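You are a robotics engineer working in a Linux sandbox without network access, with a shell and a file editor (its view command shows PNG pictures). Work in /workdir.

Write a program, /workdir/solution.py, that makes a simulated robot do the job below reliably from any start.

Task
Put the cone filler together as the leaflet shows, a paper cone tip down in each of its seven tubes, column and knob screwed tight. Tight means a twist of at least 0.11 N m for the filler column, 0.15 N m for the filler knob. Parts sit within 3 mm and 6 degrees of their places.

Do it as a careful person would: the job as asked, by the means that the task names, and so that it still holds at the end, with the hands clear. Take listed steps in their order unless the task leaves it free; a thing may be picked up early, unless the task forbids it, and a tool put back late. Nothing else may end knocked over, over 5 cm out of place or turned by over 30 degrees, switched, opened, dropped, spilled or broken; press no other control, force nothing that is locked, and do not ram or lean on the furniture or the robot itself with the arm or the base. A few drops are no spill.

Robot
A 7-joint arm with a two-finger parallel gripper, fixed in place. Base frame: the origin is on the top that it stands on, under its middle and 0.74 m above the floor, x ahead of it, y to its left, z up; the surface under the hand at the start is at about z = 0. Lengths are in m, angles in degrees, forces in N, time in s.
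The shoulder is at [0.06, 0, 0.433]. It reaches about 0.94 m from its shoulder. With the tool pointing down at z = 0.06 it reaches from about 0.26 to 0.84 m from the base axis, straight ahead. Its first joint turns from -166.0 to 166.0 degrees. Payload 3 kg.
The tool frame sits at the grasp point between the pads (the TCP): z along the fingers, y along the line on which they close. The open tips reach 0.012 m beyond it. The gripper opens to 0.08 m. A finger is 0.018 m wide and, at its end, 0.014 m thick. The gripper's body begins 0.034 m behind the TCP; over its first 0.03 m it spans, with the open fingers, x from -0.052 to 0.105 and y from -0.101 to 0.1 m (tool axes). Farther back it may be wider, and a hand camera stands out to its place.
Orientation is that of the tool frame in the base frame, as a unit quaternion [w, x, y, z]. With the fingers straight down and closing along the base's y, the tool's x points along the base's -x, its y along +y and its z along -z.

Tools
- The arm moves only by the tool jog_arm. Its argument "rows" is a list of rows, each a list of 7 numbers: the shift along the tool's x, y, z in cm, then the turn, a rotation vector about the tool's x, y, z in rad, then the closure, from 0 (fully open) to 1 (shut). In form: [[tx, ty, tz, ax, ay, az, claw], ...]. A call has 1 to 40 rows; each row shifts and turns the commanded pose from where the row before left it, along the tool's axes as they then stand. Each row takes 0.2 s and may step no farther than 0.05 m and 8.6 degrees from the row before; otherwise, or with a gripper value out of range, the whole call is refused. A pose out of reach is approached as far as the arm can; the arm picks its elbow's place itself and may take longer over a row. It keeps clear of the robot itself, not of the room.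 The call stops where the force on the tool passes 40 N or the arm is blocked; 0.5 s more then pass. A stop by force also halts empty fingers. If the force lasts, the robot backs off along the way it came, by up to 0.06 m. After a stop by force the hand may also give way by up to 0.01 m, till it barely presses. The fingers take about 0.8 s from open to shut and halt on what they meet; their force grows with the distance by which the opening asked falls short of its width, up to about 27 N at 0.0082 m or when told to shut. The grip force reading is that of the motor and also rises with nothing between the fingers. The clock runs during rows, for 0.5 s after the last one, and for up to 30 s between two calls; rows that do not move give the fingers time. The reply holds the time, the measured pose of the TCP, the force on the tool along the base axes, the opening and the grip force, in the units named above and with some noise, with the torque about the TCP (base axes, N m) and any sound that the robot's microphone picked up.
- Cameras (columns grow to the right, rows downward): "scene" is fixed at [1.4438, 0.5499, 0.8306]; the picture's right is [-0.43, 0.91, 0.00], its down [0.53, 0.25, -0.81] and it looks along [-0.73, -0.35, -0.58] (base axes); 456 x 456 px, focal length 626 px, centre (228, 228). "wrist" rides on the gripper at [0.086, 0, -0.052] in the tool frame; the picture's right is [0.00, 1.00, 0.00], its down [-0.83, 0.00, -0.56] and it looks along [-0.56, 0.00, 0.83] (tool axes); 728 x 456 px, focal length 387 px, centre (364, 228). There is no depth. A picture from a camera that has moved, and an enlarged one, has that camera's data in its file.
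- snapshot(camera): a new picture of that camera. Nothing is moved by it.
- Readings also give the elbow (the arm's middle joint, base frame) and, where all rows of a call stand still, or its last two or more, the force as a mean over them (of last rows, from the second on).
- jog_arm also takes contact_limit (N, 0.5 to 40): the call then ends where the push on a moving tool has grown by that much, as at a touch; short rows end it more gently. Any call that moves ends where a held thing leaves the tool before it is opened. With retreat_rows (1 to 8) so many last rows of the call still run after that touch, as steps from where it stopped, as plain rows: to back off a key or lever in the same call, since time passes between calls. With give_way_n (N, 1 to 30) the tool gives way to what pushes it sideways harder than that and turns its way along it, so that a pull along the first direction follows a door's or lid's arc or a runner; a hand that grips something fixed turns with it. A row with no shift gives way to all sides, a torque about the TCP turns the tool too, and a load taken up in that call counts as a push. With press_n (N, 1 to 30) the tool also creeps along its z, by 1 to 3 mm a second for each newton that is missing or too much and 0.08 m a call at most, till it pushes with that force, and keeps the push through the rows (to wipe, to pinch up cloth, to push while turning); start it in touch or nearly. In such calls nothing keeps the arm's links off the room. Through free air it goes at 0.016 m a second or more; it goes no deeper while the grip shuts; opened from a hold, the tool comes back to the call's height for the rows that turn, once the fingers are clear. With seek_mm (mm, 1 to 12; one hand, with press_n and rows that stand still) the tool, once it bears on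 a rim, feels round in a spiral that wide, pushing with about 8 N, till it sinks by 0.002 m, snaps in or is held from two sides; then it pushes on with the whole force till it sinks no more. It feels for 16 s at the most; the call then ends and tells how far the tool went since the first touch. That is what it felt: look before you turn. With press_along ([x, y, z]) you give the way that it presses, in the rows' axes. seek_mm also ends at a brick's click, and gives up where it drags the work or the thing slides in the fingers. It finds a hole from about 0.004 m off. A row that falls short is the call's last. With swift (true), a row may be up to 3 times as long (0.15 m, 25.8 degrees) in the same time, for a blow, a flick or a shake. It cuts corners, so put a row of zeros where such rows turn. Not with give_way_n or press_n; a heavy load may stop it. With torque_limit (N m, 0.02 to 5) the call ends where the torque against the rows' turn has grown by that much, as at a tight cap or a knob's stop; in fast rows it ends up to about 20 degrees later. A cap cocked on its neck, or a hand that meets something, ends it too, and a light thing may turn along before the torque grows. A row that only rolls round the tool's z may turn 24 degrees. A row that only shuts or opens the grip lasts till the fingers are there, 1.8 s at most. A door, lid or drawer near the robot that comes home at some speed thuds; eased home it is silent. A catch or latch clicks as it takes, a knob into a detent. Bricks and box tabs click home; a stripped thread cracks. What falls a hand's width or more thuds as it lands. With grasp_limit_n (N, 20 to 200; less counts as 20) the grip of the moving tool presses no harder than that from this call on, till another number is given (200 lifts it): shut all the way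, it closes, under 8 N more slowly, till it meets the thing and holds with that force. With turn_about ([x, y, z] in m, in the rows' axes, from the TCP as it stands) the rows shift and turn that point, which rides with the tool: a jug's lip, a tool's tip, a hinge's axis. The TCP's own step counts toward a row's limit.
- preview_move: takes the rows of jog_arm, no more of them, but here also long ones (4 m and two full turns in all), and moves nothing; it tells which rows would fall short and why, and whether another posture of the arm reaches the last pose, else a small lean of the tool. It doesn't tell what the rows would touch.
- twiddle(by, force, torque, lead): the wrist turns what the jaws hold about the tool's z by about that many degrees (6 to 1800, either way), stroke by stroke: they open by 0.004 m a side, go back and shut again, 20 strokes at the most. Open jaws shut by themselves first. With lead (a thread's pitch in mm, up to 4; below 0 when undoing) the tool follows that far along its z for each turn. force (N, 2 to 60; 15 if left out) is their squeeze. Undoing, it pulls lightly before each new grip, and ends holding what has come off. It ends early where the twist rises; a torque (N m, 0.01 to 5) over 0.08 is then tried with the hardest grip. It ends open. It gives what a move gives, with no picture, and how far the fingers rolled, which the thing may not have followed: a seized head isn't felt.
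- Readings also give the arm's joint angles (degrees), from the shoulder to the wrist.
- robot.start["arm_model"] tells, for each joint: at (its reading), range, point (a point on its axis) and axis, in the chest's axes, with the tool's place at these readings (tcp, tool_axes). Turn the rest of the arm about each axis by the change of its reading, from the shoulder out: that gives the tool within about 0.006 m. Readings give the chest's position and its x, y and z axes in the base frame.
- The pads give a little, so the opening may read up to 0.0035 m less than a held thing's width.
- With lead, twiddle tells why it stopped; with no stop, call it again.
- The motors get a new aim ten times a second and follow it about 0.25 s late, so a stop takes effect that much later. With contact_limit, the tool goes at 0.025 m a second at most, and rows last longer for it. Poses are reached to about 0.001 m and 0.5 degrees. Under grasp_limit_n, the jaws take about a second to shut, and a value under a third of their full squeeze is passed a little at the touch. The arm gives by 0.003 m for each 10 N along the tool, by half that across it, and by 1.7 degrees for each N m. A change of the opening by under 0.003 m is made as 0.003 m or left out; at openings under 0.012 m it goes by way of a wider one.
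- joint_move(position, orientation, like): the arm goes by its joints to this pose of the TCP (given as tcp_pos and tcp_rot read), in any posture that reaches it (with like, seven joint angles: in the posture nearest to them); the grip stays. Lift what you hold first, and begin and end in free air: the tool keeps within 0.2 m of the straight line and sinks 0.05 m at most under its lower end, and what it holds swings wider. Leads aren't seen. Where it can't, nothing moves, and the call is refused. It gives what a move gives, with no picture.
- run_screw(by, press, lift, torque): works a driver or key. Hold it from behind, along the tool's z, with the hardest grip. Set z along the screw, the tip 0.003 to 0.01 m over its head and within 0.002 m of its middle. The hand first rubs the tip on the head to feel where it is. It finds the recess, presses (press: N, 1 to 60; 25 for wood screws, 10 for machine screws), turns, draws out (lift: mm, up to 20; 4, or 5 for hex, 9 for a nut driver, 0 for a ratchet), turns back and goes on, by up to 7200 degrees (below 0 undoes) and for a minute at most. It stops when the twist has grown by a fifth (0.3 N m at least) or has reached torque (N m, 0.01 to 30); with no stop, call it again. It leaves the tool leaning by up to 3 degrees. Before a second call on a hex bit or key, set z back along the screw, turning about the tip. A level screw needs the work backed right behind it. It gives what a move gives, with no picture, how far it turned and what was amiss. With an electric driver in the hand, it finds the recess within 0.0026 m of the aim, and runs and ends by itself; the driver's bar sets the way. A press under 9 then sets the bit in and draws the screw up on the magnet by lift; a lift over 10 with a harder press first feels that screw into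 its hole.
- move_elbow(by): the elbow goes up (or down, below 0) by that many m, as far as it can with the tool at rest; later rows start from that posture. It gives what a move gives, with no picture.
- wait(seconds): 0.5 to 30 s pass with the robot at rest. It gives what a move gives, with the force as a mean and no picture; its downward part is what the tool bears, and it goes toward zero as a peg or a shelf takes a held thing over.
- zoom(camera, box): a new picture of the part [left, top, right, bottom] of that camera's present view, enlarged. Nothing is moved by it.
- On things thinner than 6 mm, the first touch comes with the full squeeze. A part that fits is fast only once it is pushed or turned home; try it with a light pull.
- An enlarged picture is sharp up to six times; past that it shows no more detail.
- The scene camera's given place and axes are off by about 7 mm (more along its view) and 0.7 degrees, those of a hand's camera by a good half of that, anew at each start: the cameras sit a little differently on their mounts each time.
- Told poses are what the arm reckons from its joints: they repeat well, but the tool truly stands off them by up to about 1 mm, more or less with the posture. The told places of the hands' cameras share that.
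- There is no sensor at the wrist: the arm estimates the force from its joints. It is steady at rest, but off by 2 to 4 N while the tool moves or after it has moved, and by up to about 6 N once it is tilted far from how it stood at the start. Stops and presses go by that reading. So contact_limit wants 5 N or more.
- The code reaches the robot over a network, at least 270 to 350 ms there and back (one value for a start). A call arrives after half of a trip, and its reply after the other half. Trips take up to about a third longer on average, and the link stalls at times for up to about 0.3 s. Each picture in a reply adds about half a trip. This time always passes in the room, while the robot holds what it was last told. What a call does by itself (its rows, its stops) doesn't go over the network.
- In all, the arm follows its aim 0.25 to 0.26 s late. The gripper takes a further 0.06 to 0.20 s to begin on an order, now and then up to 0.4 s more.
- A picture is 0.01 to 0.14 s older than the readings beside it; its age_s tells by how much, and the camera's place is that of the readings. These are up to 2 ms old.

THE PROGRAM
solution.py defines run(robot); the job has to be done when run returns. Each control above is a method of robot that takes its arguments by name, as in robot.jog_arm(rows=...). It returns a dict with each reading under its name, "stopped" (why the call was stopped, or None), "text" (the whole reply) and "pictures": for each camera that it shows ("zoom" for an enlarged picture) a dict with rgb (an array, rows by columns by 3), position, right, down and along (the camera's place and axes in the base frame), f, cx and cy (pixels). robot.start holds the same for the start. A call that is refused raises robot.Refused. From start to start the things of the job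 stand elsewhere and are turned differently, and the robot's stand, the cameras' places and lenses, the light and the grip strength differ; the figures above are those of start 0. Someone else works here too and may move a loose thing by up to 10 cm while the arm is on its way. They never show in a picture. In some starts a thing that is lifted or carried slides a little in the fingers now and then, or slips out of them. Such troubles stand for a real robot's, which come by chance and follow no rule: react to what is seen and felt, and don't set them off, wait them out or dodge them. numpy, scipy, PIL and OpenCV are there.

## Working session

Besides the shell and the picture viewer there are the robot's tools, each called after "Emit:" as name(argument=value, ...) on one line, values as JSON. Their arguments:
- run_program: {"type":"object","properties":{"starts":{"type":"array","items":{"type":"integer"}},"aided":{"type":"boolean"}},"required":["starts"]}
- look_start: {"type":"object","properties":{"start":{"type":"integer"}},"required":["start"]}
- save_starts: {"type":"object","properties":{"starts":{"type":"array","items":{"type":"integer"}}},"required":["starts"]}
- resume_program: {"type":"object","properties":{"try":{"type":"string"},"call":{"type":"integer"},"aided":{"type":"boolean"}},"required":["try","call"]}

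Start 0 reads:
clock: 0.0
tcp_pos: [0.473, 0.2989, 0.3042]
tcp_rot: [0.0, -0.001, 1.0, 0.0]
contact_force: [0.0, 0.0, 0.0]
moment: [0.0, 0.0, 0.0]
gripper_width: 0.08
finger_force: 0.1
joint angles: [35.8, 4.0, 0.1, 134.1, 0.0, 41.8, 35.9]
elbow: [0.1451, 0.0612, 0.742]
chest position: [0.0, -0.0, 0.433]
chest axes: [[1.0, 0.0, 0.0], [0.0, 1.0, 0.0], [0.0, 0.0, 1.0]]
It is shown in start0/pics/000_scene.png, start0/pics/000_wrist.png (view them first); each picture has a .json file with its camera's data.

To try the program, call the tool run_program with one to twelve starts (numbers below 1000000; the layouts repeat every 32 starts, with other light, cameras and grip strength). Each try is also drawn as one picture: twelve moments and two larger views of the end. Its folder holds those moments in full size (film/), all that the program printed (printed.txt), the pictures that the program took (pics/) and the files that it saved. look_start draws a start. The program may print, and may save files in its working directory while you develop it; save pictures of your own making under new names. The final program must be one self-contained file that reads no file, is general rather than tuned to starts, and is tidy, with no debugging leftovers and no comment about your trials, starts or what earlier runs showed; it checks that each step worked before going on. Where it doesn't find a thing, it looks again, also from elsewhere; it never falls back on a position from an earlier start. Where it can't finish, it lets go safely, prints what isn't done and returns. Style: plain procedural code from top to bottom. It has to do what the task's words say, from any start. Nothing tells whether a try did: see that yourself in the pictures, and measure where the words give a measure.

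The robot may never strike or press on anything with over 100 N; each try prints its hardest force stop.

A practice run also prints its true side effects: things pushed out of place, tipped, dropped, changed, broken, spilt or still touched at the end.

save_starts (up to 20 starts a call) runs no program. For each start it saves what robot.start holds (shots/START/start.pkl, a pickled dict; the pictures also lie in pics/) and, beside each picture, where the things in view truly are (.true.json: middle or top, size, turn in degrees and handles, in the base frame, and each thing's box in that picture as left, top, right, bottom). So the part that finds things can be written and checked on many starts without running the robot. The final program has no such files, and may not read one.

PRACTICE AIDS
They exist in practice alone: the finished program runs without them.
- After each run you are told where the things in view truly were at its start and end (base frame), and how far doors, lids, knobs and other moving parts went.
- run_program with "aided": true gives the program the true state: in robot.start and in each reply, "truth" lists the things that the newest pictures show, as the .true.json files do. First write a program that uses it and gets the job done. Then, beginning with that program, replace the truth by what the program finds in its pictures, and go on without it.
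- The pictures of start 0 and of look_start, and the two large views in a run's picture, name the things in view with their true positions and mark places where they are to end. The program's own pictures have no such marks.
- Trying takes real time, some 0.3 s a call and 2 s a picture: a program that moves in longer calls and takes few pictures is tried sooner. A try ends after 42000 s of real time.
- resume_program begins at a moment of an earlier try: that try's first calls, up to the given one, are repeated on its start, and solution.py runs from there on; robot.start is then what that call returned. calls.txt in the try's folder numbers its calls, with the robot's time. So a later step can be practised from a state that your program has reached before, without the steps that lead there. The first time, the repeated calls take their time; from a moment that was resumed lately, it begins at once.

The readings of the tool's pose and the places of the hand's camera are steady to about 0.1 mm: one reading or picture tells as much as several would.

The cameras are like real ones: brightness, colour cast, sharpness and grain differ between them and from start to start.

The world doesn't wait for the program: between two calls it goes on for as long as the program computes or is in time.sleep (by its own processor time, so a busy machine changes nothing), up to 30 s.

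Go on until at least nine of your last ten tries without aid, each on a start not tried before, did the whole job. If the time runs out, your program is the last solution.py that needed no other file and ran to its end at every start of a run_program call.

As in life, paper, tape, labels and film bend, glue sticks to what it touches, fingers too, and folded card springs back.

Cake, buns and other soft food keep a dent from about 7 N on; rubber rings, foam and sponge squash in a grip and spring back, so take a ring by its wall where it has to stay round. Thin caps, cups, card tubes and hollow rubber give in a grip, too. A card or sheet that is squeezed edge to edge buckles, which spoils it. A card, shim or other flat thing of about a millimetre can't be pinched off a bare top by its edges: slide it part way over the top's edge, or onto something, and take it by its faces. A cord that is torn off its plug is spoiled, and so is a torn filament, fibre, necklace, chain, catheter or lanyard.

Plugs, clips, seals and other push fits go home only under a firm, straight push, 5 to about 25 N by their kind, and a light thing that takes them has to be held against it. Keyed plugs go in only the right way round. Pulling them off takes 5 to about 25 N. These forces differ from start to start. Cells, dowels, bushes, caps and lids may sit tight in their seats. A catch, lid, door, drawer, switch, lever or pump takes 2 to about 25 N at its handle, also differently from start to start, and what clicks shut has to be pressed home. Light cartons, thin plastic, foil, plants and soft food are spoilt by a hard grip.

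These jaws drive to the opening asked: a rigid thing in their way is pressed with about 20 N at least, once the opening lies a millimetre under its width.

```bash
cd /workdir; ls -laR . | head -50; cat start0/pics/*.json; nproc; free -g; python3 -c "import cv2, scipy, numpy; print(cv2.__version__, scipy.__version__, numpy.__version__)"
```

```text
.:
total 16
drwxr-xr-x  4 agent agent 4096 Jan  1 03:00 .
drwxr-xr-x 22 root  root  4096 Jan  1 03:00 ..
drwxr-xr-x  2 agent agent 4096 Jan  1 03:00 pics
drwxr-xr-x  3 agent agent 4096 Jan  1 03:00 start0

./pics:
total 8
drwxr-xr-x 2 agent agent 4096 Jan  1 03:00 .
drwxr-xr-x 4 agent agent 4096 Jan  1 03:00 ..

./start0:
total 12
drwxr-xr-x 3 agent agent 4096 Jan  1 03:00 .
drwxr-xr-x 4 agent agent 4096 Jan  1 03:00 ..
drwxr-xr-x 2 agent agent 4096 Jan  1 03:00 pics

./start0/pics:
total 732
drwxr-xr-x 2 agent agent   4096 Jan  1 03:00 .
drwxr-xr-x 3 agent agent   4096 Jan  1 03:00 ..
-rw-r--r-- 1 agent agent    197 Jan  1  1970 000_scene.json
-rw-r--r-- 1 agent agent 352711 Jan  1  1970 000_scene.png
-rw-r--r-- 1 agent agent    195 Jan  1  1970 000_wrist.json
-rw-r--r-- 1 agent agent 375543 Jan  1  1970 000_wrist.png
{"position": [1.4438, 0.5499, 0.8306], "right": [-0.4255, 0.905, 0.0], "down": [0.5289, 0.2487, -0.8114], "along": [-0.7343, -0.3453, -0.5845], "f": 626.4, "cx": 228.0, "cy": 228.0, "age_s": 0.127}{"position": [0.3865, 0.2981, 0.3558], "right": [-0.0007, 1.0, 0.0006], "down": [0.8263, 0.0003, 0.5632], "along": [0.5632, 0.0009, -0.8263], "f": 386.7, "cx": 364.0, "cy": 228.0, "age_s": 0.107}2
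               total        used        free      shared  buff/cache   available
Mem:               3           0           3           0           0           3
Swap:              0           0           0
4.12.0 1.16.1 2.3.5
```

View /workdir/start0/pics/000_scene.png

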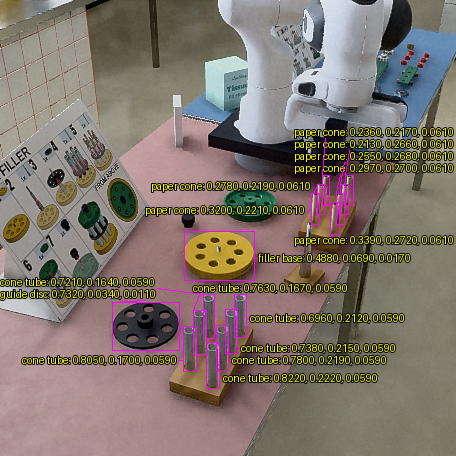

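View /workdir/start0/pics/000_wrist.png

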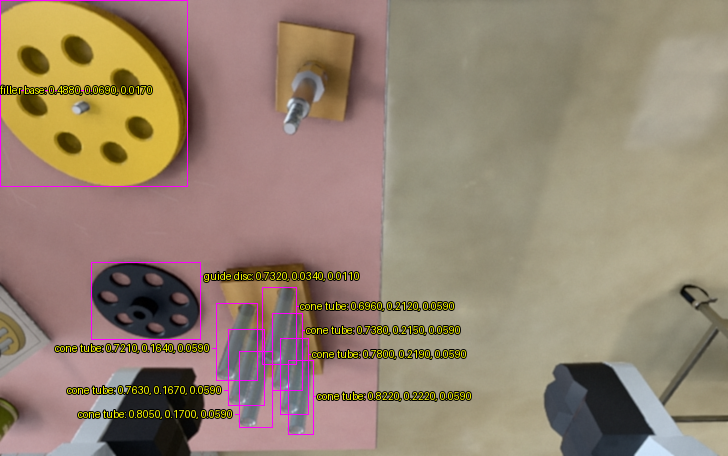

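Emit:
save_starts(starts=[0,1,2,3,4,5,6,7,8,9,10,11,12,13,14,15])

```text
shots/0: start.pkl, pics/000_scene.true.json, pics/000_wrist.true.json
shots/1: start.pkl, pics/000_scene.true.json, pics/000_wrist.true.json
shots/2: start.pkl, pics/000_scene.true.json, pics/000_wrist.true.json
shots/3: start.pkl, pics/000_scene.true.json, pics/000_wrist.true.json
shots/4: start.pkl, pics/000_scene.true.json, pics/000_wrist.true.json
shots/5: start.pkl, pics/000_scene.true.json, pics/000_wrist.true.json
shots/6: start.pkl, pics/000_scene.true.json, pics/000_wrist.true.json
shots/7: start.pkl, pics/000_scene.true.json, pics/000_wrist.true.json
shots/8: start.pkl, pics/000_scene.true.json, pics/000_wrist.true.json
shots/9: start.pkl, pics/000_scene.true.json, pics/000_wrist.true.json
shots/10: start.pkl, pics/000_scene.true.json, pics/000_wrist.true.json
shots/11: start.pkl, pics/000_scene.true.json, pics/000_wrist.true.json
shots/12: start.pkl, pics/000_scene.true.json, pics/000_wrist.true.json
shots/13: start.pkl, pics/000_scene.true.json, pics/000_wrist.true.json
shots/14: start.pkl, pics/000_scene.true.json, pics/000_wrist.true.json
shots/15: start.pkl, pics/000_scene.true.json, pics/000_wrist.true.json
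```

Emit:
look_start(start=1)

```text
clock: 0.0
tcp_pos: [0.417, -0.3169, 0.3441]
tcp_rot: [0.001, 0.0, 1.0, -0.001]
contact_force: [0.0, 0.0, 0.0]
moment: [0.0, 0.0, 0.0]
gripper_width: 0.08
finger_force: 0.1
joint angles: [-41.6, -5.2, 0.0, 138.7, 0.0, 46.4, -41.6]
elbow: [0.0999, -0.0349, 0.7551]
chest position: [0.0001, 0.0, 0.433]
chest axes: [[1.0, -0.0002, 0.0], [0.0002, 1.0, 0.0], [0.0, 0.0, 1.0]]
pictures: runs/002_start1/pics/000_scene.png, runs/002_start1/pics/000_wrist.png
```

```bash
cd /workdir; ls -R shots/0 runs; cat shots/0/pics/000_scene.true.json; echo; cat shots/0/pics/000_wrist.true.json; python3 -c "
import pickle
d=pickle.load(open('shots/0/start.pkl','rb'))
for k,v in d.items():
    if k!='pictures': print(k,v)
    else:
        for c,p in v.items(): print(c,{a:(b if a!='rgb' else b.shape) for a,b in p.items()})
"
```

```text
runs:
002_start1

runs/002_start1:
pics

runs/002_start1/pics:
000_scene.json
000_scene.png
000_wrist.json
000_wrist.png

shots/0:
pics
start.pkl

shots/0/pics:
000_scene.json
000_scene.png
000_scene.true.json
000_wrist.json
000_wrist.png
000_wrist.true.json
{"time_s": 0.0, "things": [{"name": "filler base", "centre": [0.488, 0.069, 0.017], "size": [0.15, 0.15, 0.034], "yaw": 178.0, "tilt": 0, "foot_top_z": [0.0, 0.034], "box": [184, 231, 254, 280]}, {"name": "guide disc", "centre": [0.732, 0.034, 0.011], "size": [0.121, 0.124, 0.022], "yaw": 113.0, "tilt": 0, "foot_top_z": [0.0, 0.022], "box": [112, 302, 179, 350]}, {"name": "cone tube", "centre": [0.822, 0.222, 0.059], "size": [0.019, 0.019, 0.105], "yaw": -175.0, "tilt": 0, "foot_top_z": [0.006, 0.111], "box": [206, 342, 219, 388]}, {"name": "paper cone", "centre": [0.339, 0.272, 0.061], "size": [0.012, 0.012, 0.109], "yaw": -177.0, "tilt": 0, "foot_top_z": [0.006, 0.115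], "box": [330, 202, 339, 234]}, {"name": "cone tube", "centre": [0.78, 0.219, 0.059], "size": [0.019, 0.019, 0.105], "yaw": -175.0, "tilt": 0, "foot_top_z": [0.006, 0.111], "box": [216, 325, 228, 370]}, {"name": "paper cone", "centre": [0.297, 0.27, 0.061], "size": [0.012, 0.012, 0.109], "yaw": -177.0, "tilt": 0, "foot_top_z": [0.006, 0.115], "box": [336, 193, 344, 224]}, {"name": "cone tube", "centre": [0.738, 0.215, 0.059], "size": [0.019, 0.019, 0.105], "yaw": -175.0, "tilt": 0, "foot_top_z": [0.006, 0.111], "box": [225, 309, 237, 353]}, {"name": "paper cone", "centre": [0.255, 0.268, 0.061], "size": [0.012, 0.012, 0.109], "yaw": -177.0, "tilt": 0, "foot_top_z": [0.006, 0.115], "box": [340, 184, 348, 214]}, {"name": "cone tube", "centre": [0.696, 0.212, 0.059], "size": [0.019, 0.019, 0.105], "yaw": -175.0, "tilt": 0, "foot_top_z": [0.006, 0.111], "box": [234, 294, 246, 337]}, {"name": "paper cone", "centre": [0.213, 0.266, 0.061], "size": [0.012, 0.012, 0.109], "yaw": -177.0, "tilt": 0, "foot_top_z": [0.006, 0.115], "box": [345, 175, 353, 205]}, {"name": "cone tube", "centre": [0.805, 0.17, 0.059], "size": [0.019, 0.019, 0.105], "yaw": -175.0, "tilt": 0, "foot_top_z": [0.006, 0.111], "box": [183, 326, 196, 371]}, {"name": "paper cone", "centre": [0.32, 0.221, 0.061], "size": [0.012, 0.012, 0.109], "yaw": -177.0, "tilt": 0, "foot_top_z": [0.006, 0.115], "box": [311, 193, 319, 224]}, {"name": "cone tube", "centre": [0.763, 0.167, 0.059], "size": [0.019, 0.019, 0.105], "yaw": -175.0, "tilt": 0, "foot_top_z": [0.006, 0.111], "box": [193, 310, 206, 354]}, {"name": "paper cone", "centre": [0.278, 0.219, 0.061], "size": [0.012, 0.012, 0.109], "yaw": -177.0, "tilt": 0, "foot_top_z": [0.006, 0.115], "box": [317, 184, 324, 214]}, {"name": "cone tube", "centre": [0.721, 0.164,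 0.059], "size": [0.019, 0.019, 0.105], "yaw": -175.0, "tilt": 0, "foot_top_z": [0.006, 0.111], "box": [203, 294, 214, 338]}, {"name": "paper cone", "centre": [0.236, 0.217, 0.061], "size": [0.012, 0.012, 0.109], "yaw": -177.0, "tilt": 0, "foot_top_z": [0.006, 0.115], "box": [322, 175, 329, 205]}]}
{"time_s": 0.0, "things": [{"name": "filler base", "centre": [0.488, 0.069, 0.017], "size": [0.15, 0.15, 0.034], "yaw": 178.0, "tilt": 0, "foot_top_z": [0.0, 0.034], "box": [0, 0, 187, 186]}, {"name": "guide disc", "centre": [0.732, 0.034, 0.011], "size": [0.121, 0.124, 0.022], "yaw": 113.0, "tilt": 0, "foot_top_z": [0.0, 0.022], "box": [91, 262, 200, 339]}, {"name": "cone tube", "centre": [0.822, 0.222, 0.059], "size": [0.019, 0.019, 0.105], "yaw": -175.0, "tilt": 0, "foot_top_z": [0.006, 0.111], "box": [288, 360, 313, 434]}, {"name": "paper cone", "centre": [0.339, 0.272, 0.061], "size": [0.012, 0.012, 0.109], "yaw": -177.0, "tilt": 0, "foot_top_z": [0.006, 0.115]}, {"name": "cone tube", "centre": [0.78, 0.219, 0.059], "size": [0.019, 0.019, 0.105], "yaw": -175.0, "tilt": 0, "foot_top_z": [0.006, 0.111], "box": [280, 338, 308, 414]}, {"name": "paper cone", "centre": [0.297, 0.27, 0.061], "size": [0.012, 0.012, 0.109], "yaw": -177.0, "tilt": 0, "foot_top_z": [0.006, 0.115]}, {"name": "cone tube", "centre": [0.738, 0.215, 0.059], "size": [0.019, 0.019, 0.105], "yaw": -175.0, "tilt": 0, "foot_top_z": [0.006, 0.111], "box": [272, 313, 302, 390]}, {"name": "paper cone", "centre": [0.255, 0.268, 0.061], "size": [0.012, 0.012, 0.109], "yaw": -177.0, "tilt": 0, "foot_top_z": [0.006, 0.115]}, {"name": "cone tube", "centre": [0.696, 0.212, 0.059], "size": [0.019, 0.019, 0.105], "yaw": -175.0, "tilt": 0, "foot_top_z": [0.006, 0.111], "box": [262, 287, 296, 364]}, {"name": "paper cone",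 "centre": [0.213, 0.266, 0.061], "size": [0.012, 0.012, 0.109], "yaw": -177.0, "tilt": 0, "foot_top_z": [0.006, 0.115]}, {"name": "cone tube", "centre": [0.805, 0.17, 0.059], "size": [0.019, 0.019, 0.105], "yaw": -175.0, "tilt": 0, "foot_top_z": [0.006, 0.111], "box": [239, 351, 272, 427]}, {"name": "paper cone", "centre": [0.32, 0.221, 0.061], "size": [0.012, 0.012, 0.109], "yaw": -177.0, "tilt": 0, "foot_top_z": [0.006, 0.115]}, {"name": "cone tube", "centre": [0.763, 0.167, 0.059], "size": [0.019, 0.019, 0.105], "yaw": -175.0, "tilt": 0, "foot_top_z": [0.006, 0.111], "box": [228, 329, 264, 405]}, {"name": "paper cone", "centre": [0.278, 0.219, 0.061], "size": [0.012, 0.012, 0.109], "yaw": -177.0, "tilt": 0, "foot_top_z": [0.006, 0.115]}, {"name": "cone tube", "centre": [0.721, 0.164, 0.059], "size": [0.019, 0.019, 0.105], "yaw": -175.0, "tilt": 0, "foot_top_z": [0.006, 0.111], "box": [216, 303, 257, 380]}, {"name": "paper cone", "centre": [0.236, 0.217, 0.061], "size": [0.012, 0.012, 0.109], "yaw": -177.0, "tilt": 0, "foot_top_z": [0.006, 0.115]}]}stopped None
text clock: 0.0
tcp_pos: [0.473, 0.2989, 0.3042]
tcp_rot: [0.0, -0.001, 1.0, 0.0]
contact_force: [0.0, 0.0, 0.0]
moment: [0.0, 0.0, 0.0]
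gripper_width: 0.08
finger_force: 0.1
joint angles: [35.8, 4.0, 0.1, 134.1, 0.0, 41.8, 35.9]
elbow: [0.1451, 0.0612, 0.742]
chest position: [0.0, -0.0, 0.433]
chest axes: [[1.0, 0.0, 0.0], [0.0, 1.0, 0.0], [0.0, 0.0, 1.0]]
clock 0.0
tcp_pos [0.473, 0.2989, 0.3042]
tcp_rot [0.0, -0.001, 1.0, 0.0]
contact_force [0.0, 0.0, 0.0]
moment [0.0, 0.0, 0.0]
gripper_width 0.08
finger_force 0.1
joint angles [35.8, 4.0, 0.1, 134.1, 0.0, 41.8, 35.9]
elbow [0.1451, 0.0612, 0.742]
chest position [0.0, -0.0, 0.433]
chest axes [[1.0, 0.0, 0.0], [0.0, 1.0, 0.0], [0.0, 0.0, 1.0]]
scene {'position': array([1.4438, 0.5499, 0.8306]), 'right': array([-0.4255,  0.905 ,  0.    ]), 'down': array([ 0.5289,  0.2487, -0.8114]), 'along': array([-0.7343, -0.3453, -0.5845]), 'f': 626.4, 'cx': 228.0, 'cy': 228.0, 'age_s': 0.127, 'rgb': (456, 456, 3)}
wrist {'position': array([0.3865, 0.2981, 0.3558]), 'right': array([-7.e-04,  1.e+00,  6.e-04]), 'down': array([8.263e-01, 3.000e-04, 5.632e-01]), 'along': array([ 0.5632,  0.0009, -0.8263]), 'f': 386.7, 'cx': 364.0, 'cy': 228.0, 'age_s': 0.107, 'rgb': (456, 728, 3)}
arm_model {'at': [35.83, 4.04, 0.09, 134.14, -0.03, 41.85, 35.86], 'range': [[-164.0, 164.0], [-99.0, 99.0], [-164.0, 164.0], [6.0, 174.0], [-164.0, 164.0], [-33.0, 179.0], [-209.0, 119.0]], 'point': [[0.06, 0.0, 0.0], [0.06, 0.0, 0.0], [0.0781, 0.013, 0.3152], [0.1447, 0.0613, 0.3094], [0.4018, 0.2476, 0.0782], [0.4018, 0.2476, 0.0782], [0.4731, 0.2992, -0.0288]], 'axis': [[0.0, 0.0, 1.0], [-0.5853, 0.8108, 0.0], [0.0572, 0.0413, 0.9975], [-0.5866, 0.8099, 0.0001], [0.5399, 0.3912, -0.7453], [-0.5869, 0.8097, -0.0002], [-0.0003, -0.0005, -1.0]], 'slides': [False, False, False, False, False, False, False], 'tcp': [0.473, 0.2991, -0.1288], 'tool_axes': [[-1.0, -0.0013, 0.0003], [-0.0013, 1.0, -0.0005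], [-0.0003, -0.0005, -1.0]]}
```

```bash
cd /workdir; mkdir -p tmp; python3 -c "
import pickle, numpy as np
from PIL import Image
for k in range(2):
    ims=[pickle.load(open(f'shots/{i}/start.pkl','rb'))['pictures']['scene']['rgb'] for i in range(8*k,8*k+8)]
    print([i.shape for i in ims])
    Image.fromarray(np.vstack([np.hstack(ims[:4]),np.hstack(ims[4:])])).save(f'tmp/m{k}.png')
"
```

```text
[(456, 456, 3), (456, 456, 3), (456, 456, 3), (456, 456, 3), (456, 456, 3), (456, 456, 3), (456, 456, 3), (456, 456, 3)]
[(456, 456, 3), (456, 456, 3), (456, 456, 3), (456, 456, 3), (456, 456, 3), (456, 456, 3), (456, 456, 3), (456, 456, 3)]
```

View /workdir/tmp/m0.png

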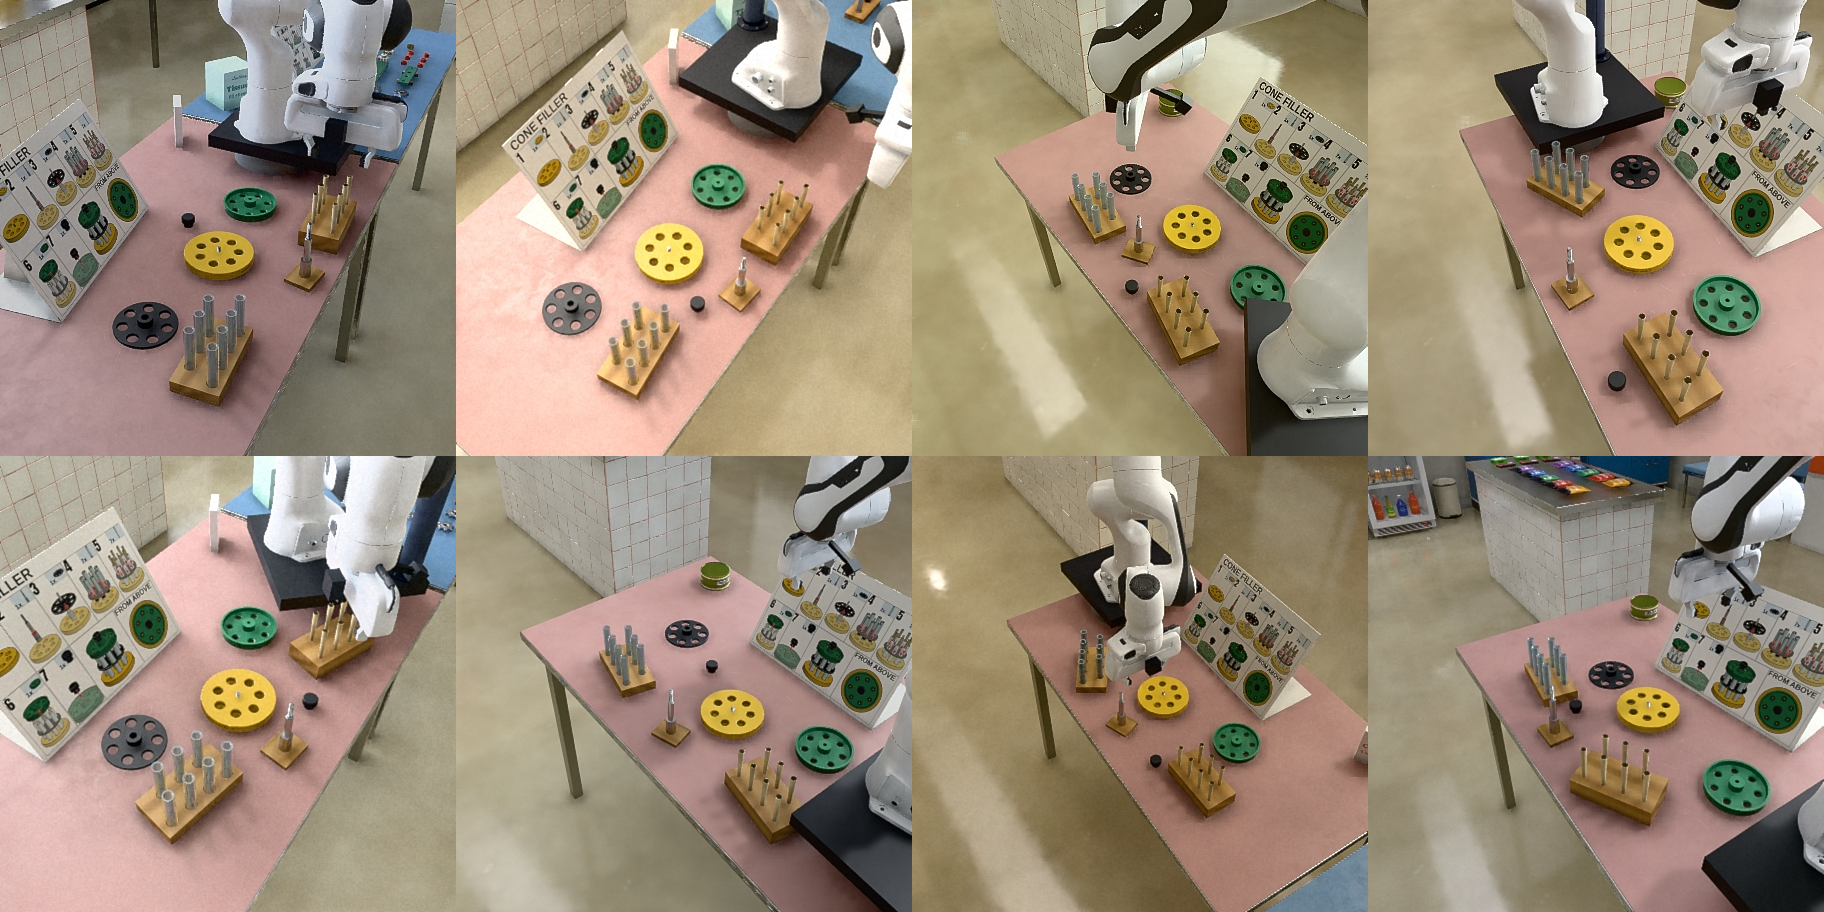

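View /workdir/tmp/m1.png

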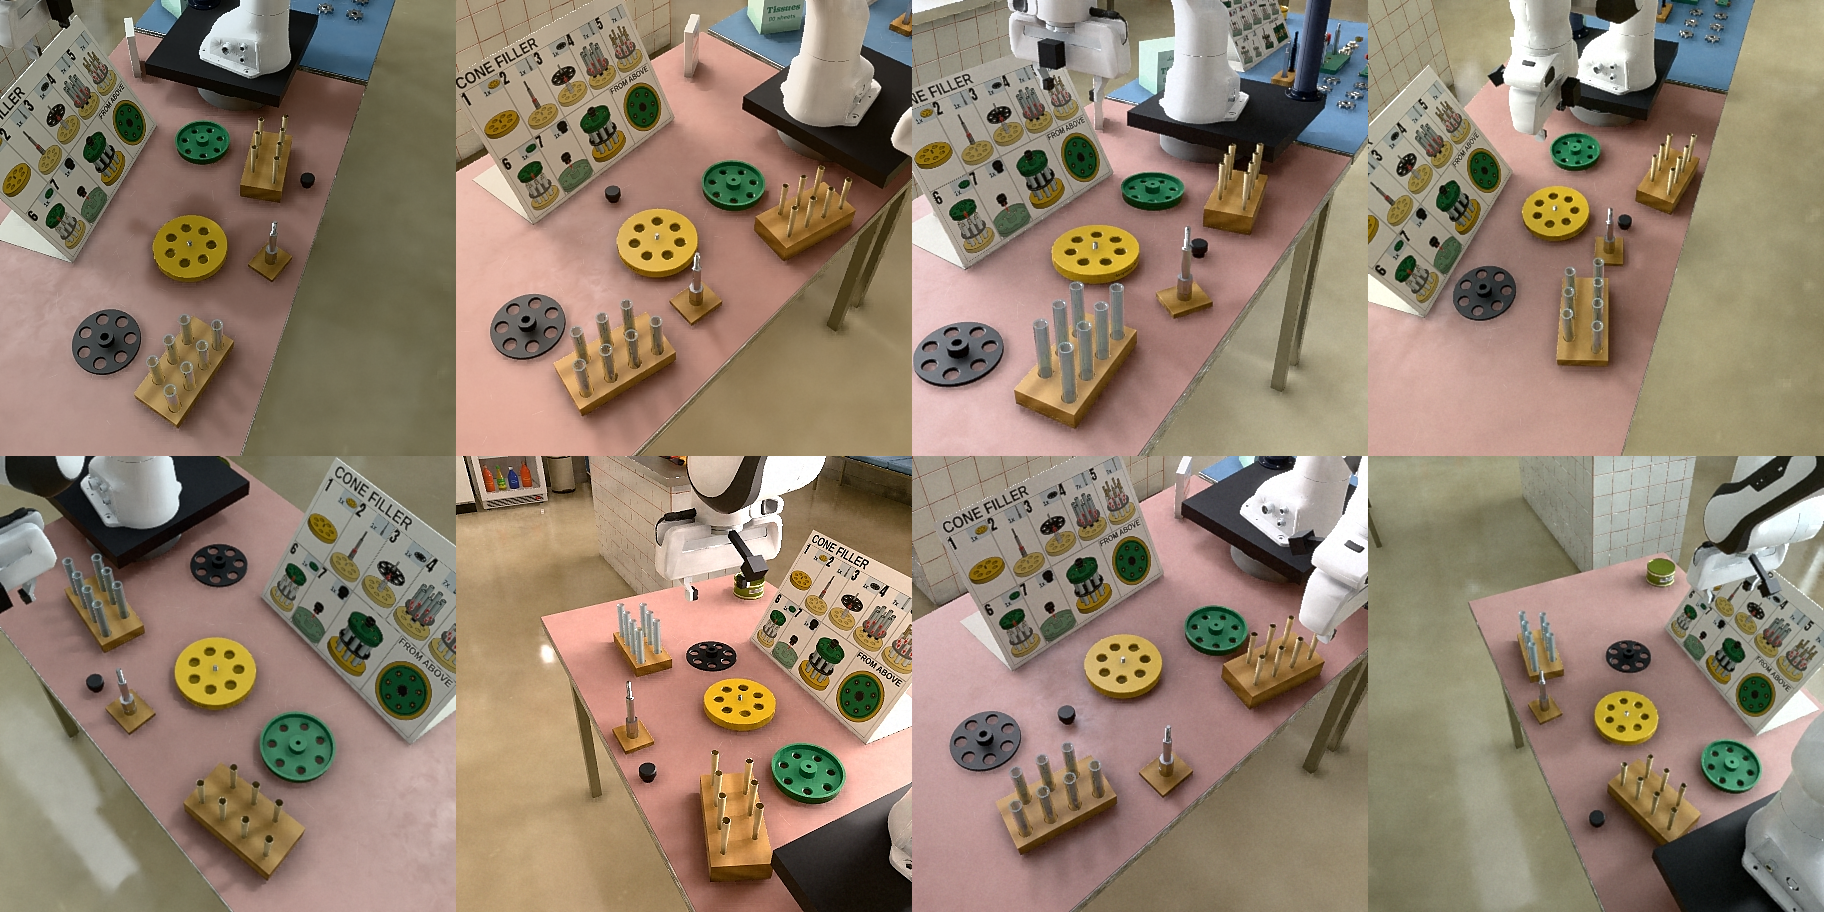

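```bash
cd /workdir; python3 -c "
import json,pickle
for i in range(16):
    d=pickle.load(open(f'shots/{i}/start.pkl','rb'))
    t=json.load(open(f'shots/{i}/pics/000_scene.true.json'))['things']
    print(i,'tcp',d['tcp_pos'],d['tcp_rot'],'cam',d['pictures']['scene']['position'],d['pictures']['scene']['f'],d['pictures']['wrist']['f'])
    seen={}
    for x in t:
        seen.setdefault(x['name'],[]).append(x)
    for n,l in seen.items():
        import numpy as np
        print('    ',n,len(l),np.round(np.mean([x['centre'] for x in l],0),3),l[0]['size'],l[0]['yaw'],l[0]['foot_top_z'])
"
cat > solution.py <<'E'
import numpy as np
from PIL import Image
def run(robot):
    for i,b in enumerate([[40,25,230,255],[45,90,150,195],[110,30,215,135],[75,150,180,255],[130,95,235,200],[170,210,260,300],[225,150,301,226],[78,270,154,346],[220,245,310,325],[135,295,240,400],[275,170,370,265]]):
        r=robot.zoom(camera='scene',box=b)
        p=r['pictures']['zoom']
        print({k:(v if k!='rgb' else v.shape) for k,v in p.items()})
    print(r['text'])
    print(r.get('truth'))
E
```

```text
0 tcp [0.473, 0.2989, 0.3042] [0.0, -0.001, 1.0, 0.0] cam [1.4438 0.5499 0.8306] 626.4 386.7
     filler base 1 [0.488 0.069 0.017] [0.15, 0.15, 0.034] 178.0 [0.0, 0.034]
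     guide disc 1 [0.732 0.034 0.011] [0.121, 0.124, 0.022] 113.0 [0.0, 0.022]
     cone tube 7 [0.761 0.196 0.059] [0.019, 0.019, 0.105] -175.0 [0.006, 0.111]
     paper cone 7 [0.277 0.248 0.061] [0.012, 0.012, 0.109] -177.0 [0.006, 0.115]
1 tcp [0.417, -0.3169, 0.3441] [0.001, 0.0, 1.0, -0.001] cam [ 0.5506 -1.1183  1.1629] 626.4 386.7
     filler base 1 [ 0.07  -0.529  0.017] [0.15, 0.15, 0.034] 13.0 [0.0, 0.034]
     guide disc 1 [-0.017 -0.754  0.011] [0.121, 0.124, 0.022] -25.0 [0.0, 0.022]
     cone tube 7 [ 0.166 -0.75   0.059] [0.019, 0.019, 0.105] 98.0 [0.006, 0.111]
     paper cone 7 [ 0.23  -0.331  0.061] [0.012, 0.012, 0.109] 92.0 [0.006, 0.115]
2 tcp [0.4105, -0.3413, 0.3372] [0.0, -0.001, 1.0, 0.0] cam [0.3074 0.3017 0.8384] 407.8 386.7
     filler base 1 [ 0.267 -0.371  0.017] [0.15, 0.15, 0.034] -137.0 [0.0, 0.034]
     guide disc 1 [ 0.455 -0.541  0.011] [0.121, 0.124, 0.022] -10.0 [0.0, 0.022]
     cone tube 7 [ 0.526 -0.384  0.059] [0.019, 0.019, 0.105] 127.0 [0.006, 0.111]
     paper cone 7 [ 0.277 -0.101  0.061] [0.012, 0.012, 0.109] 121.0 [0.006, 0.115]
3 tcp [0.5029, 0.1207, 0.3286] [0.0, 0.001, 1.0, 0.001] cam [ 0.9831 -0.3887  0.795 ] 466.0 386.7
     filler base 1 [ 0.451 -0.028  0.017] [0.15, 0.15, 0.034] 56.0 [0.0, 0.034]
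     guide disc 1 [0.235 0.085 0.011] [0.121, 0.124, 0.022] -85.0 [0.0, 0.022]
     cone tube 7 [ 0.223 -0.104  0.059] [0.019, 0.019, 0.105] 27.0 [0.006, 0.111]
     paper cone 7 [ 0.723 -0.121  0.061] [0.012, 0.012, 0.109] 3.0 [0.006, 0.115]
4 tcp [0.1001, 0.4401, 0.2473] [0.0, 0.0, 1.0, 0.0] cam [0.4191 1.0106 0.7731] 490.2 386.7
     filler base 1 [0.275 0.399 0.017] [0.15, 0.15, 0.034] 137.0 [0.0, 0.034]
     guide disc 1 [0.487 0.457 0.011] [0.121, 0.124, 0.022] 31.0 [0.0, 0.022]
     cone tube 7 [0.395 0.588 0.059] [0.019, 0.019, 0.105] -145.0 [0.006, 0.111]
     paper cone 6 [0.052 0.295 0.061] [0.012, 0.012, 0.109] -155.0 [0.006, 0.115]
     filling dish 1 [0.21  0.194 0.013] [0.129, 0.126, 0.026] -56.0 [0.0, 0.026]
5 tcp [0.4663, -0.1339, 0.3172] [0.0, 0.0, 1.0, 0.0] cam [-0.2302  0.7575  0.9894] 583.4 386.7
     filler base 1 [0.471 0.069 0.017] [0.15, 0.15, 0.034] 179.0 [0.0, 0.034]
     guide disc 1 [ 0.793 -0.047  0.011] [0.121, 0.124, 0.022] 83.0 [0.0, 0.022]
     cone tube 7 [0.758 0.181 0.059] [0.019, 0.019, 0.105] 167.0 [0.006, 0.111]
     paper cone 7 [0.24  0.185 0.061] [0.012, 0.012, 0.109] 171.0 [0.006, 0.115]
6 tcp [0.5061, -0.2396, 0.2446] [0.001, -0.003, 1.0, -0.001] cam [ 1.4208 -0.8306  1.3696] 626.4 386.7
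     filler base 1 [ 0.428 -0.12   0.017] [0.15, 0.15, 0.034] -94.0 [0.0, 0.034]
     cone tube 7 [ 0.222 -0.246  0.059] [0.019, 0.019, 0.105] -32.0 [0.006, 0.111]
     paper cone 7 [ 0.733 -0.207  0.061] [0.012, 0.012, 0.109] 2.0 [0.006, 0.115]
     filling dish 1 [ 0.675 -0.041  0.013] [0.129, 0.126, 0.026] 63.0 [0.0, 0.026]
7 tcp [0.4796, -0.0724, 0.2918] [0.0, 0.0, 1.0, 0.0] cam [-0.0796  0.5396  0.6987] 434.1 386.7
     filler base 1 [0.541 0.013 0.017] [0.15, 0.15, 0.034] -2.0 [0.0, 0.034]
     guide disc 1 [0.717 0.003 0.011] [0.121, 0.124, 0.022] -16.0 [0.0, 0.022]
     cone tube 7 [0.771 0.164 0.059] [0.019, 0.019, 0.105] 172.0 [0.006, 0.111]
     paper cone 7 [0.377 0.212 0.061] [0.012, 0.012, 0.109] -149.0 [0.006, 0.115]
8 tcp [-0.2034, -0.4067, 0.3507] [0.0, 0.001, 1.0, 0.0] cam [ 0.3557 -1.0143  0.8667] 498.0 386.7
     filler base 1 [ 0.09  -0.528  0.017] [0.15, 0.15, 0.034] -69.0 [0.0, 0.034]
     guide disc 1 [ 0.025 -0.762  0.011] [0.121, 0.124, 0.022] -12.0 [0.0, 0.022]
     cone tube 7 [ 0.186 -0.763  0.059] [0.019, 0.019, 0.105] 78.0 [0.006, 0.111]
     paper cone 7 [ 0.17  -0.268  0.061] [0.012, 0.012, 0.109] 99.0 [0.006, 0.115]
9 tcp [0.3219, 0.3629, 0.2931] [0.0, 0.0, 1.0, 0.0] cam [0.9481 0.4667 0.8418] 575.2 386.7
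     filler base 1 [ 0.5   -0.032  0.017] [0.15, 0.15, 0.034] 84.0 [0.0, 0.034]
     guide disc 1 [ 0.772 -0.064  0.011] [0.121, 0.124, 0.022] 76.0 [0.0, 0.022]
     cone tube 7 [0.718 0.099 0.059] [0.019, 0.019, 0.105] 168.0 [0.006, 0.111]
     paper cone 7 [0.274 0.14  0.061] [0.012, 0.012, 0.109] 167.0 [0.006, 0.115]
10 tcp [0.4968, -0.0091, 0.2879] [0.0, 0.001, 1.0, 0.0] cam [1.2121 0.5526 0.6144] 609.4 386.7
     filler base 1 [0.526 0.047 0.017] [0.15, 0.15, 0.034] 174.0 [0.0, 0.034]
     guide disc 1 [0.818 0.015 0.011] [0.121, 0.124, 0.022] -109.0 [0.0, 0.022]
     cone tube 7 [0.755 0.183 0.059] [0.019, 0.019, 0.105] -175.0 [0.006, 0.111]
     paper cone 7 [0.242 0.188 0.061] [0.012, 0.012, 0.109] -168.0 [0.006, 0.115]
11 tcp [0.0392, -0.4482, 0.2742] [0.0, -0.001, 1.0, 0.0] cam [ 0.3461 -1.0594  0.7821] 449.5 386.7
     filler base 1 [ 0.028 -0.448  0.017] [0.15, 0.15, 0.034] 82.0 [0.0, 0.034]
     guide disc 1 [-0.027 -0.682  0.011] [0.121, 0.124, 0.022] 88.0 [0.0, 0.022]
     cone tube 7 [ 0.186 -0.676  0.059] [0.019, 0.019, 0.105] 108.0 [0.006, 0.111]
     paper cone 7 [ 0.246 -0.267  0.061] [0.012, 0.012, 0.109] 81.0 [0.006, 0.115]
12 tcp [0.3067, -0.3982, 0.2936] [0.0, 0.0, 1.0, 0.0] cam [ 0.8702 -0.4735  0.8693] 550.1 386.7
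     filler base 1 [ 0.428 -0.12   0.017] [0.15, 0.15, 0.034] 13.0 [0.0, 0.034]
     guide disc 1 [0.216 0.069 0.011] [0.121, 0.124, 0.022] -36.0 [0.0, 0.022]
     cone tube 7 [ 0.169 -0.197  0.059] [0.019, 0.019, 0.105] -7.0 [0.006, 0.111]
     paper cone 7 [ 0.673 -0.273  0.061] [0.012, 0.012, 0.109] 9.0 [0.006, 0.115]
13 tcp [0.4696, 0.1218, 0.3167] [-0.001, 0.002, 1.0, 0.0] cam [-0.1125  0.472   0.6486] 463.5 386.7
     filler base 1 [0.507 0.032 0.017] [0.15, 0.15, 0.034] 21.0 [0.0, 0.034]
     guide disc 1 [ 0.701 -0.01   0.011] [0.121, 0.124, 0.022] 113.0 [0.0, 0.022]
     cone tube 7 [0.788 0.141 0.059] [0.019, 0.019, 0.105] 178.0 [0.006, 0.111]
     paper cone 7 [0.256 0.208 0.061] [0.012, 0.012, 0.109] 157.0 [0.006, 0.115]
14 tcp [0.3604, -0.3911, 0.3056] [0.0, 0.0, 1.0, -0.001] cam [ 0.5674 -0.9563  0.8174] 544.5 386.7
     filler base 1 [ 0.026 -0.507  0.017] [0.15, 0.15, 0.034] -83.0 [0.0, 0.034]
     guide disc 1 [-0.014 -0.797  0.011] [0.121, 0.124, 0.022] -113.0 [0.0, 0.022]
     cone tube 7 [ 0.178 -0.779  0.059] [0.019, 0.019, 0.105] 78.0 [0.006, 0.111]
     paper cone 7 [ 0.236 -0.311  0.061] [0.012, 0.012, 0.109] 77.0 [0.006, 0.115]
15 tcp [0.471, -0.1166, 0.3213] [0.0, 0.0, 1.0, 0.0] cam [-0.0725  0.4389  0.8417] 448.1 386.7
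     filler base 1 [0.479 0.09  0.017] [0.15, 0.15, 0.034] -160.0 [0.0, 0.034]
     guide disc 1 [ 0.67  -0.017  0.011] [0.121, 0.124, 0.022] 106.0 [0.0, 0.022]
     cone tube 7 [0.766 0.205 0.059] [0.019, 0.019, 0.105] 173.0 [0.006, 0.111]
     paper cone 7 [0.256 0.149 0.061] [0.012, 0.012, 0.109] -163.0 [0.006, 0.115]
```

Emit:
run_program(starts=[1], aided=true)

```text
start 1: the program ran to its end; ended at 6 s after 11 calls; force stops 0; side effects: none; picture: runs/003_start1/film.png
truly, at the start (base frame, m): filler base middle [0.07, -0.529, 0.017], turned 13.0 degrees; guide disc middle [-0.017, -0.754, 0.011], turned -25.0 degrees; cone tube middle [0.196, -0.81, 0.059], turned 98.0 degrees; paper cone middle [0.254, -0.393, 0.061], turned 92.0 degrees; cone tube middle [0.19, -0.768, 0.059], turned 98.0 degrees; paper cone middle [0.252, -0.351, 0.061], turned 92.0 degrees; cone tube middle [0.184, -0.726, 0.059], turned 98.0 degrees; paper cone middle [0.25, -0.309, 0.061], turned 92.0 degrees; cone tube middle [0.179, -0.685, 0.059], turned 98.0 degrees; paper cone middle [0.249, -0.267, 0.061], turned 92.0 degrees; cone tube middle [0.143, -0.796, 0.059], turned 98.0 degrees; paper cone middle [0.203, -0.374, 0.061], turned 92.0 degrees; cone tube middle [0.138, -0.754, 0.059], turned 98.0 degrees; paper cone middle [0.201, -0.332, 0.061], turned 92.0 degrees; cone tube middle [0.132, -0.712, 0.059], turned 98.0 degrees; paper cone middle [0.2, -0.29, 0.061], turned 92.0 degrees
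truly, at the end (base frame, m): filler base middle [0.07, -0.529, 0.017], turned 13.0 degrees; guide disc middle [-0.017, -0.754, 0.011], turned -25.0 degrees; cone tube middle [0.196, -0.81, 0.059], turned 98.0 degrees; paper cone middle [0.254, -0.393, 0.061], turned 92.0 degrees; cone tube middle [0.19, -0.768, 0.059], turned 98.0 degrees; paper cone middle [0.252, -0.351, 0.061], turned 92.0 degrees; cone tube middle [0.184, -0.726, 0.059], turned 98.0 degrees; paper cone middle [0.25, -0.309, 0.061], turned 92.0 degrees; cone tube middle [0.179, -0.685, 0.059], turned 98.0 degrees; paper cone middle [0.249, -0.267, 0.061], turned 92.0 degrees; cone tube middle [0.143, -0.796, 0.059], turned 98.0 degrees; paper cone middle [0.203, -0.374, 0.061], turned 92.0 degrees; cone tube middle [0.138, -0.754, 0.059], turned 98.0 degrees; paper cone middle [0.201, -0.332, 0.061], turned 92.0 degrees; cone tube middle [0.132, -0.712, 0.059], turned 98.0 degrees; paper cone middle [0.2, -0.29, 0.061], turned 92.0 degrees
894, 0.    ]), 'down': array([ 0.4796, -0.6574, -0.5812]), 'along': array([-0.3426,  0.4695, -0.8137]), 'f': 3006.8, 'cx': -225.6, 'cy': 278.4, 'age_s': 0.087, 'rgb': (456, 456, 3)}
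4.80 times; it has an f, cx and cy of its own
[{'name': 'filler base', 'centre': [0.07, -0.529, 0.017], 'size': [0.15, 0.15, 0.034], 'yaw': 13.0, 'tilt': 0, 'foot_top_z': [0.0, 0.034]}, {'name': 'guide disc', 'centre': [-0.017, -0.754, 0.011], 'size': [0.121, 0.124, 0.022], 'yaw': -25.0, 'tilt': 0, 'foot_top_z': [0.0, 0.022]}, {'name': 'cone tube', 'centre': [0.196, -0.81, 0.059], 'size': [0.019, 0.019, 0.105], 'yaw': 98.0, 'tilt': 0, 'foot_top_z': [0.006, 0.111]}, {'name': 'paper cone', 'centre': [0.254, -0.393, 0.061], 'size': [0.012, 0.012, 0.109], 'yaw': 92.0, 'tilt': 0, 'foot_top_z': [0.006, 0.115]}, {'name': 'cone tube', 'centre': [0.19, -0.768, 0.059], 'size': [0.019, 0.019, 0.105], 'yaw': 98.0, 'tilt': 0, 'foot_top_z': [0.006, 0.111]}, {'name': 'paper cone', 'centre': [0.252, -0.351, 0.061], 'size': [0.012, 0.012, 0.109], 'yaw': 92.0, 'tilt': 0, 'foot_top_z': [0.006, 0.115]}, {'name': 'cone tube', 'centre': [0.184, -0.726, 0.059], 'size': [0.019, 0.019, 0.105], 'yaw': 98.0, 'tilt': 0, 'foot_top_z': [0.006, 0.111]}, {'name': 'paper cone', 'centre': [0.25, -0.309, 0.061], 'size': [0.012, 0.012, 0.109], 'yaw': 92.0, 'tilt': 0, 'foot_top_z': [0.006, 0.115]}, {'name': 'cone tube', 'centre': [0.179, -0.685, 0.059], 'size': [0.019, 0.019, 0.105], 'yaw': 98.0, 'tilt': 0, 'foot_top_z': [0.006, 0.111]}, {'name': 'paper cone', 'centre': [0.249, -0.267, 0.061], 'size': [0.012, 0.012, 0.109], 'yaw': 92.0, 'tilt': 0, 'foot_top_z': [0.006, 0.115]}, {'name': 'cone tube', 'centre': [0.143, -0.796, 0.059], 'size': [0.019, 0.019, 0.105], 'yaw': 98.0, 'tilt': 0, 'foot_top_z': [0.006, 0.111]}, {'name': 'paper cone', 'centre': [0.203, -0.374, 0.061], 'size': [0.012, 0.012, 0.109], 'yaw': 92.0, 'tilt': 0, 'foot_top_z': [0.006, 0.115]}, {'name': 'cone tube', 'centre': [0.138, -0.754, 0.059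], 'size': [0.019, 0.019, 0.105], 'yaw': 98.0, 'tilt': 0, 'foot_top_z': [0.006, 0.111]}, {'name': 'paper cone', 'centre': [0.201, -0.332, 0.061], 'size': [0.012, 0.012, 0.109], 'yaw': 92.0, 'tilt': 0, 'foot_top_z': [0.006, 0.115]}, {'name': 'cone tube', 'centre': [0.132, -0.712, 0.059], 'size': [0.019, 0.019, 0.105], 'yaw': 98.0, 'tilt': 0, 'foot_top_z': [0.006, 0.111]}, {'name': 'paper cone', 'centre': [0.2, -0.29, 0.061], 'size': [0.012, 0.012, 0.109], 'yaw': 92.0, 'tilt': 0, 'foot_top_z': [0.006, 0.115]}]
```

```bash
cd /workdir; ls runs/003_start1 runs/003_start1/pics; cat runs/003_start1/calls.txt; python3 -c "
import glob, numpy as np
from PIL import Image
f=sorted(glob.glob('runs/003_start1/pics/*zoom*.png'))
ims=[Image.open(x).convert('RGB') for x in f]
print([i.size for i in ims])
M=Image.new('RGB',(1824,1368))
for k,i in enumerate(ims): M.paste(i,(456*(k%4),456*(k//4)))
M.save('tmp/m.png')
"
```

```text
runs/003_start1:
calls.txt
film
film.png
pics
printed.txt
solution.py

runs/003_start1/pics:
000_scene.json
000_scene.png
000_wrist.json
000_wrist.png
001_zoom.json
001_zoom.png
002_zoom.json
002_zoom.png
003_zoom.json
003_zoom.png
004_zoom.json
004_zoom.png
005_zoom.json
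005_zoom.png
006_zoom.json
006_zoom.png
007_zoom.json
007_zoom.png
008_zoom.json
008_zoom.png
009_zoom.json
009_zoom.png
010_zoom.json
010_zoom.png
011_zoom.json
011_zoom.png
1 0.2 s zoom
2 0.7 s zoom
3 1.2 s zoom
4 1.8 s zoom
5 2.3 s zoom
6 2.9 s zoom
7 3.4 s zoom
8 3.9 s zoom
9 4.5 s zoom
10 5.0 s zoom
11 5.5 s zoom
[(456, 456), (456, 456), (456, 456), (456, 456), (456, 456), (456, 456), (456, 456), (456, 456), (456, 456), (456, 456), (456, 456)]
```

View /workdir/tmp/m.png

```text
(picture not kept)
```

```bash
cd /workdir; mkdir -p dev; cat > dev/xlib.py <<'E'
import pickle
import numpy as np
from scipy.spatial.transform import Rotation as Rot

S = {'n': 0}
CAM_P = np.array([0.086, 0, -0.052])
CAM_A = np.array([-0.5632, 0, 0.8263])

def pose(r):
    w, x, y, z = r['tcp_rot']
    return np.array(r['tcp_pos'], float), Rot.from_quat([x, y, z, w]).as_matrix()

def quat(R):
    x, y, z, w = Rot.from_matrix(R).as_quat()
    return [float(w), float(x), float(y), float(z)]

def down(yaw, lean=0.0):
    return Rot.from_euler('z', yaw, degrees=True).as_matrix() @ np.diag([-1., 1, -1]) @ Rot.from_euler('y', lean, degrees=True).as_matrix()

def rows_to(p0, R0, p, R, claw, step=0.04, turn=8.0):
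    rv = Rot.from_matrix(R0.T @ R).as_rotvec()
    n = int(max(1, np.ceil(np.linalg.norm(p - p0) / step), np.ceil(np.degrees(np.linalg.norm(rv)) / turn)))
    rows = []
    for k in range(n):
        Rk = R0 @ Rot.from_rotvec(rv * k / n).as_matrix()
        rows.append([float(v) for v in (*(Rk.T @ (p - p0) / n * 100), *(rv / n), claw)])
    return rows

def note(r):
    if 'tcp_pos' in r:
        S['r'] = r
    return r

def go(robot, p, R, claw=None, step=0.04, turn=8.0, **kw):
    if claw is not None:
        S['claw'] = claw
    p0, R0 = pose(S['r'])
    rows = rows_to(p0, R0, np.array(p, float), R, S.get('claw', 0), step, turn)
    for i in range(0, len(rows), 40):
        r = note(robot.jog_arm(rows=rows[i:i + 40], **kw))
    p1, R1 = pose(r)
    print('go', np.round(p, 4), 'err mm', np.round((p1 - p) * 1000, 1), 'deg', np.round(Rot.from_matrix(R1 @ R.T).as_rotvec(degrees=True), 2), 'F', r['contact_force'], 'M', r['moment'], 'w', r['gripper_width'], r['finger_force'], r['stopped'], r['joint angles'], 't', r['clock'])
    return r

def view(target, yaw, dist, lean=0.0):
    R = down(yaw, lean)
    cam = np.array(target) - R @ CAM_A * dist
    return cam - R @ CAM_P, R

def save(r, name):
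    d = {k: v for k, v in S['r'].items() if k != 'pictures'}
    d['pictures'] = r['pictures']
    d['truth'] = r.get('truth')
    pickle.dump(d, open('%03d_%s.pkl' % (S['n'], name), 'wb'))
    S['n'] += 1

def zoomc(robot, k, name, cx=364, cy=228):
    w, h = 364 / k, 228 / k
    r = robot.zoom(camera='wrist', box=[cx - w, cy - h, cx + w, cy + h])
    save(r, name)
    return r
E
cat > dev/x1.py <<'E'
def run(robot):
    note(robot.start)
    T = robot.start['truth']
    base = [t for t in T if t['name'] == 'filler base'][0]['centre']
    b = np.array([base[0], base[1], 0.02])
    p, R = pose(robot.start)
    r = go(robot, p + [0, 0, 0.1], R)
    print(r.keys(), r['text'], r.get('pictures', {}).keys())
    r = go(robot, *view(b, 0, 0.55, 34))
    r = robot.snapshot(camera='wrist'); print(r.keys(), r['text']); save(r, 'over')
    r = robot.snapshot(camera='scene'); save(r, 'scene')
    for yaw in (0, 60, 120, -60, -110):
        go(robot, *view(b, yaw, 0.3))
        r = zoomc(robot, 2.2, 'base')
    print(r['text'], r['pictures']['zoom']['rgb'].shape)
    r = robot.zoom(camera='wrist', box=[300, 100, 400, 300]); print(r['text'], r['pictures']['zoom']['rgb'].shape)
    r = robot.zoom(camera='wrist', box=[300.5, 100.2, 340.5, 140.2]); print(r['text'], {k: v for k, v in r['pictures']['zoom'].items() if k != 'rgb'}, r['pictures']['zoom']['rgb'].shape)
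    print(robot.preview_move(rows=[[0, 60, 0, 0, 0, 0, 0]]))
E
cat dev/xlib.py dev/x1.py > solution.py
```

```text
(no output)
```

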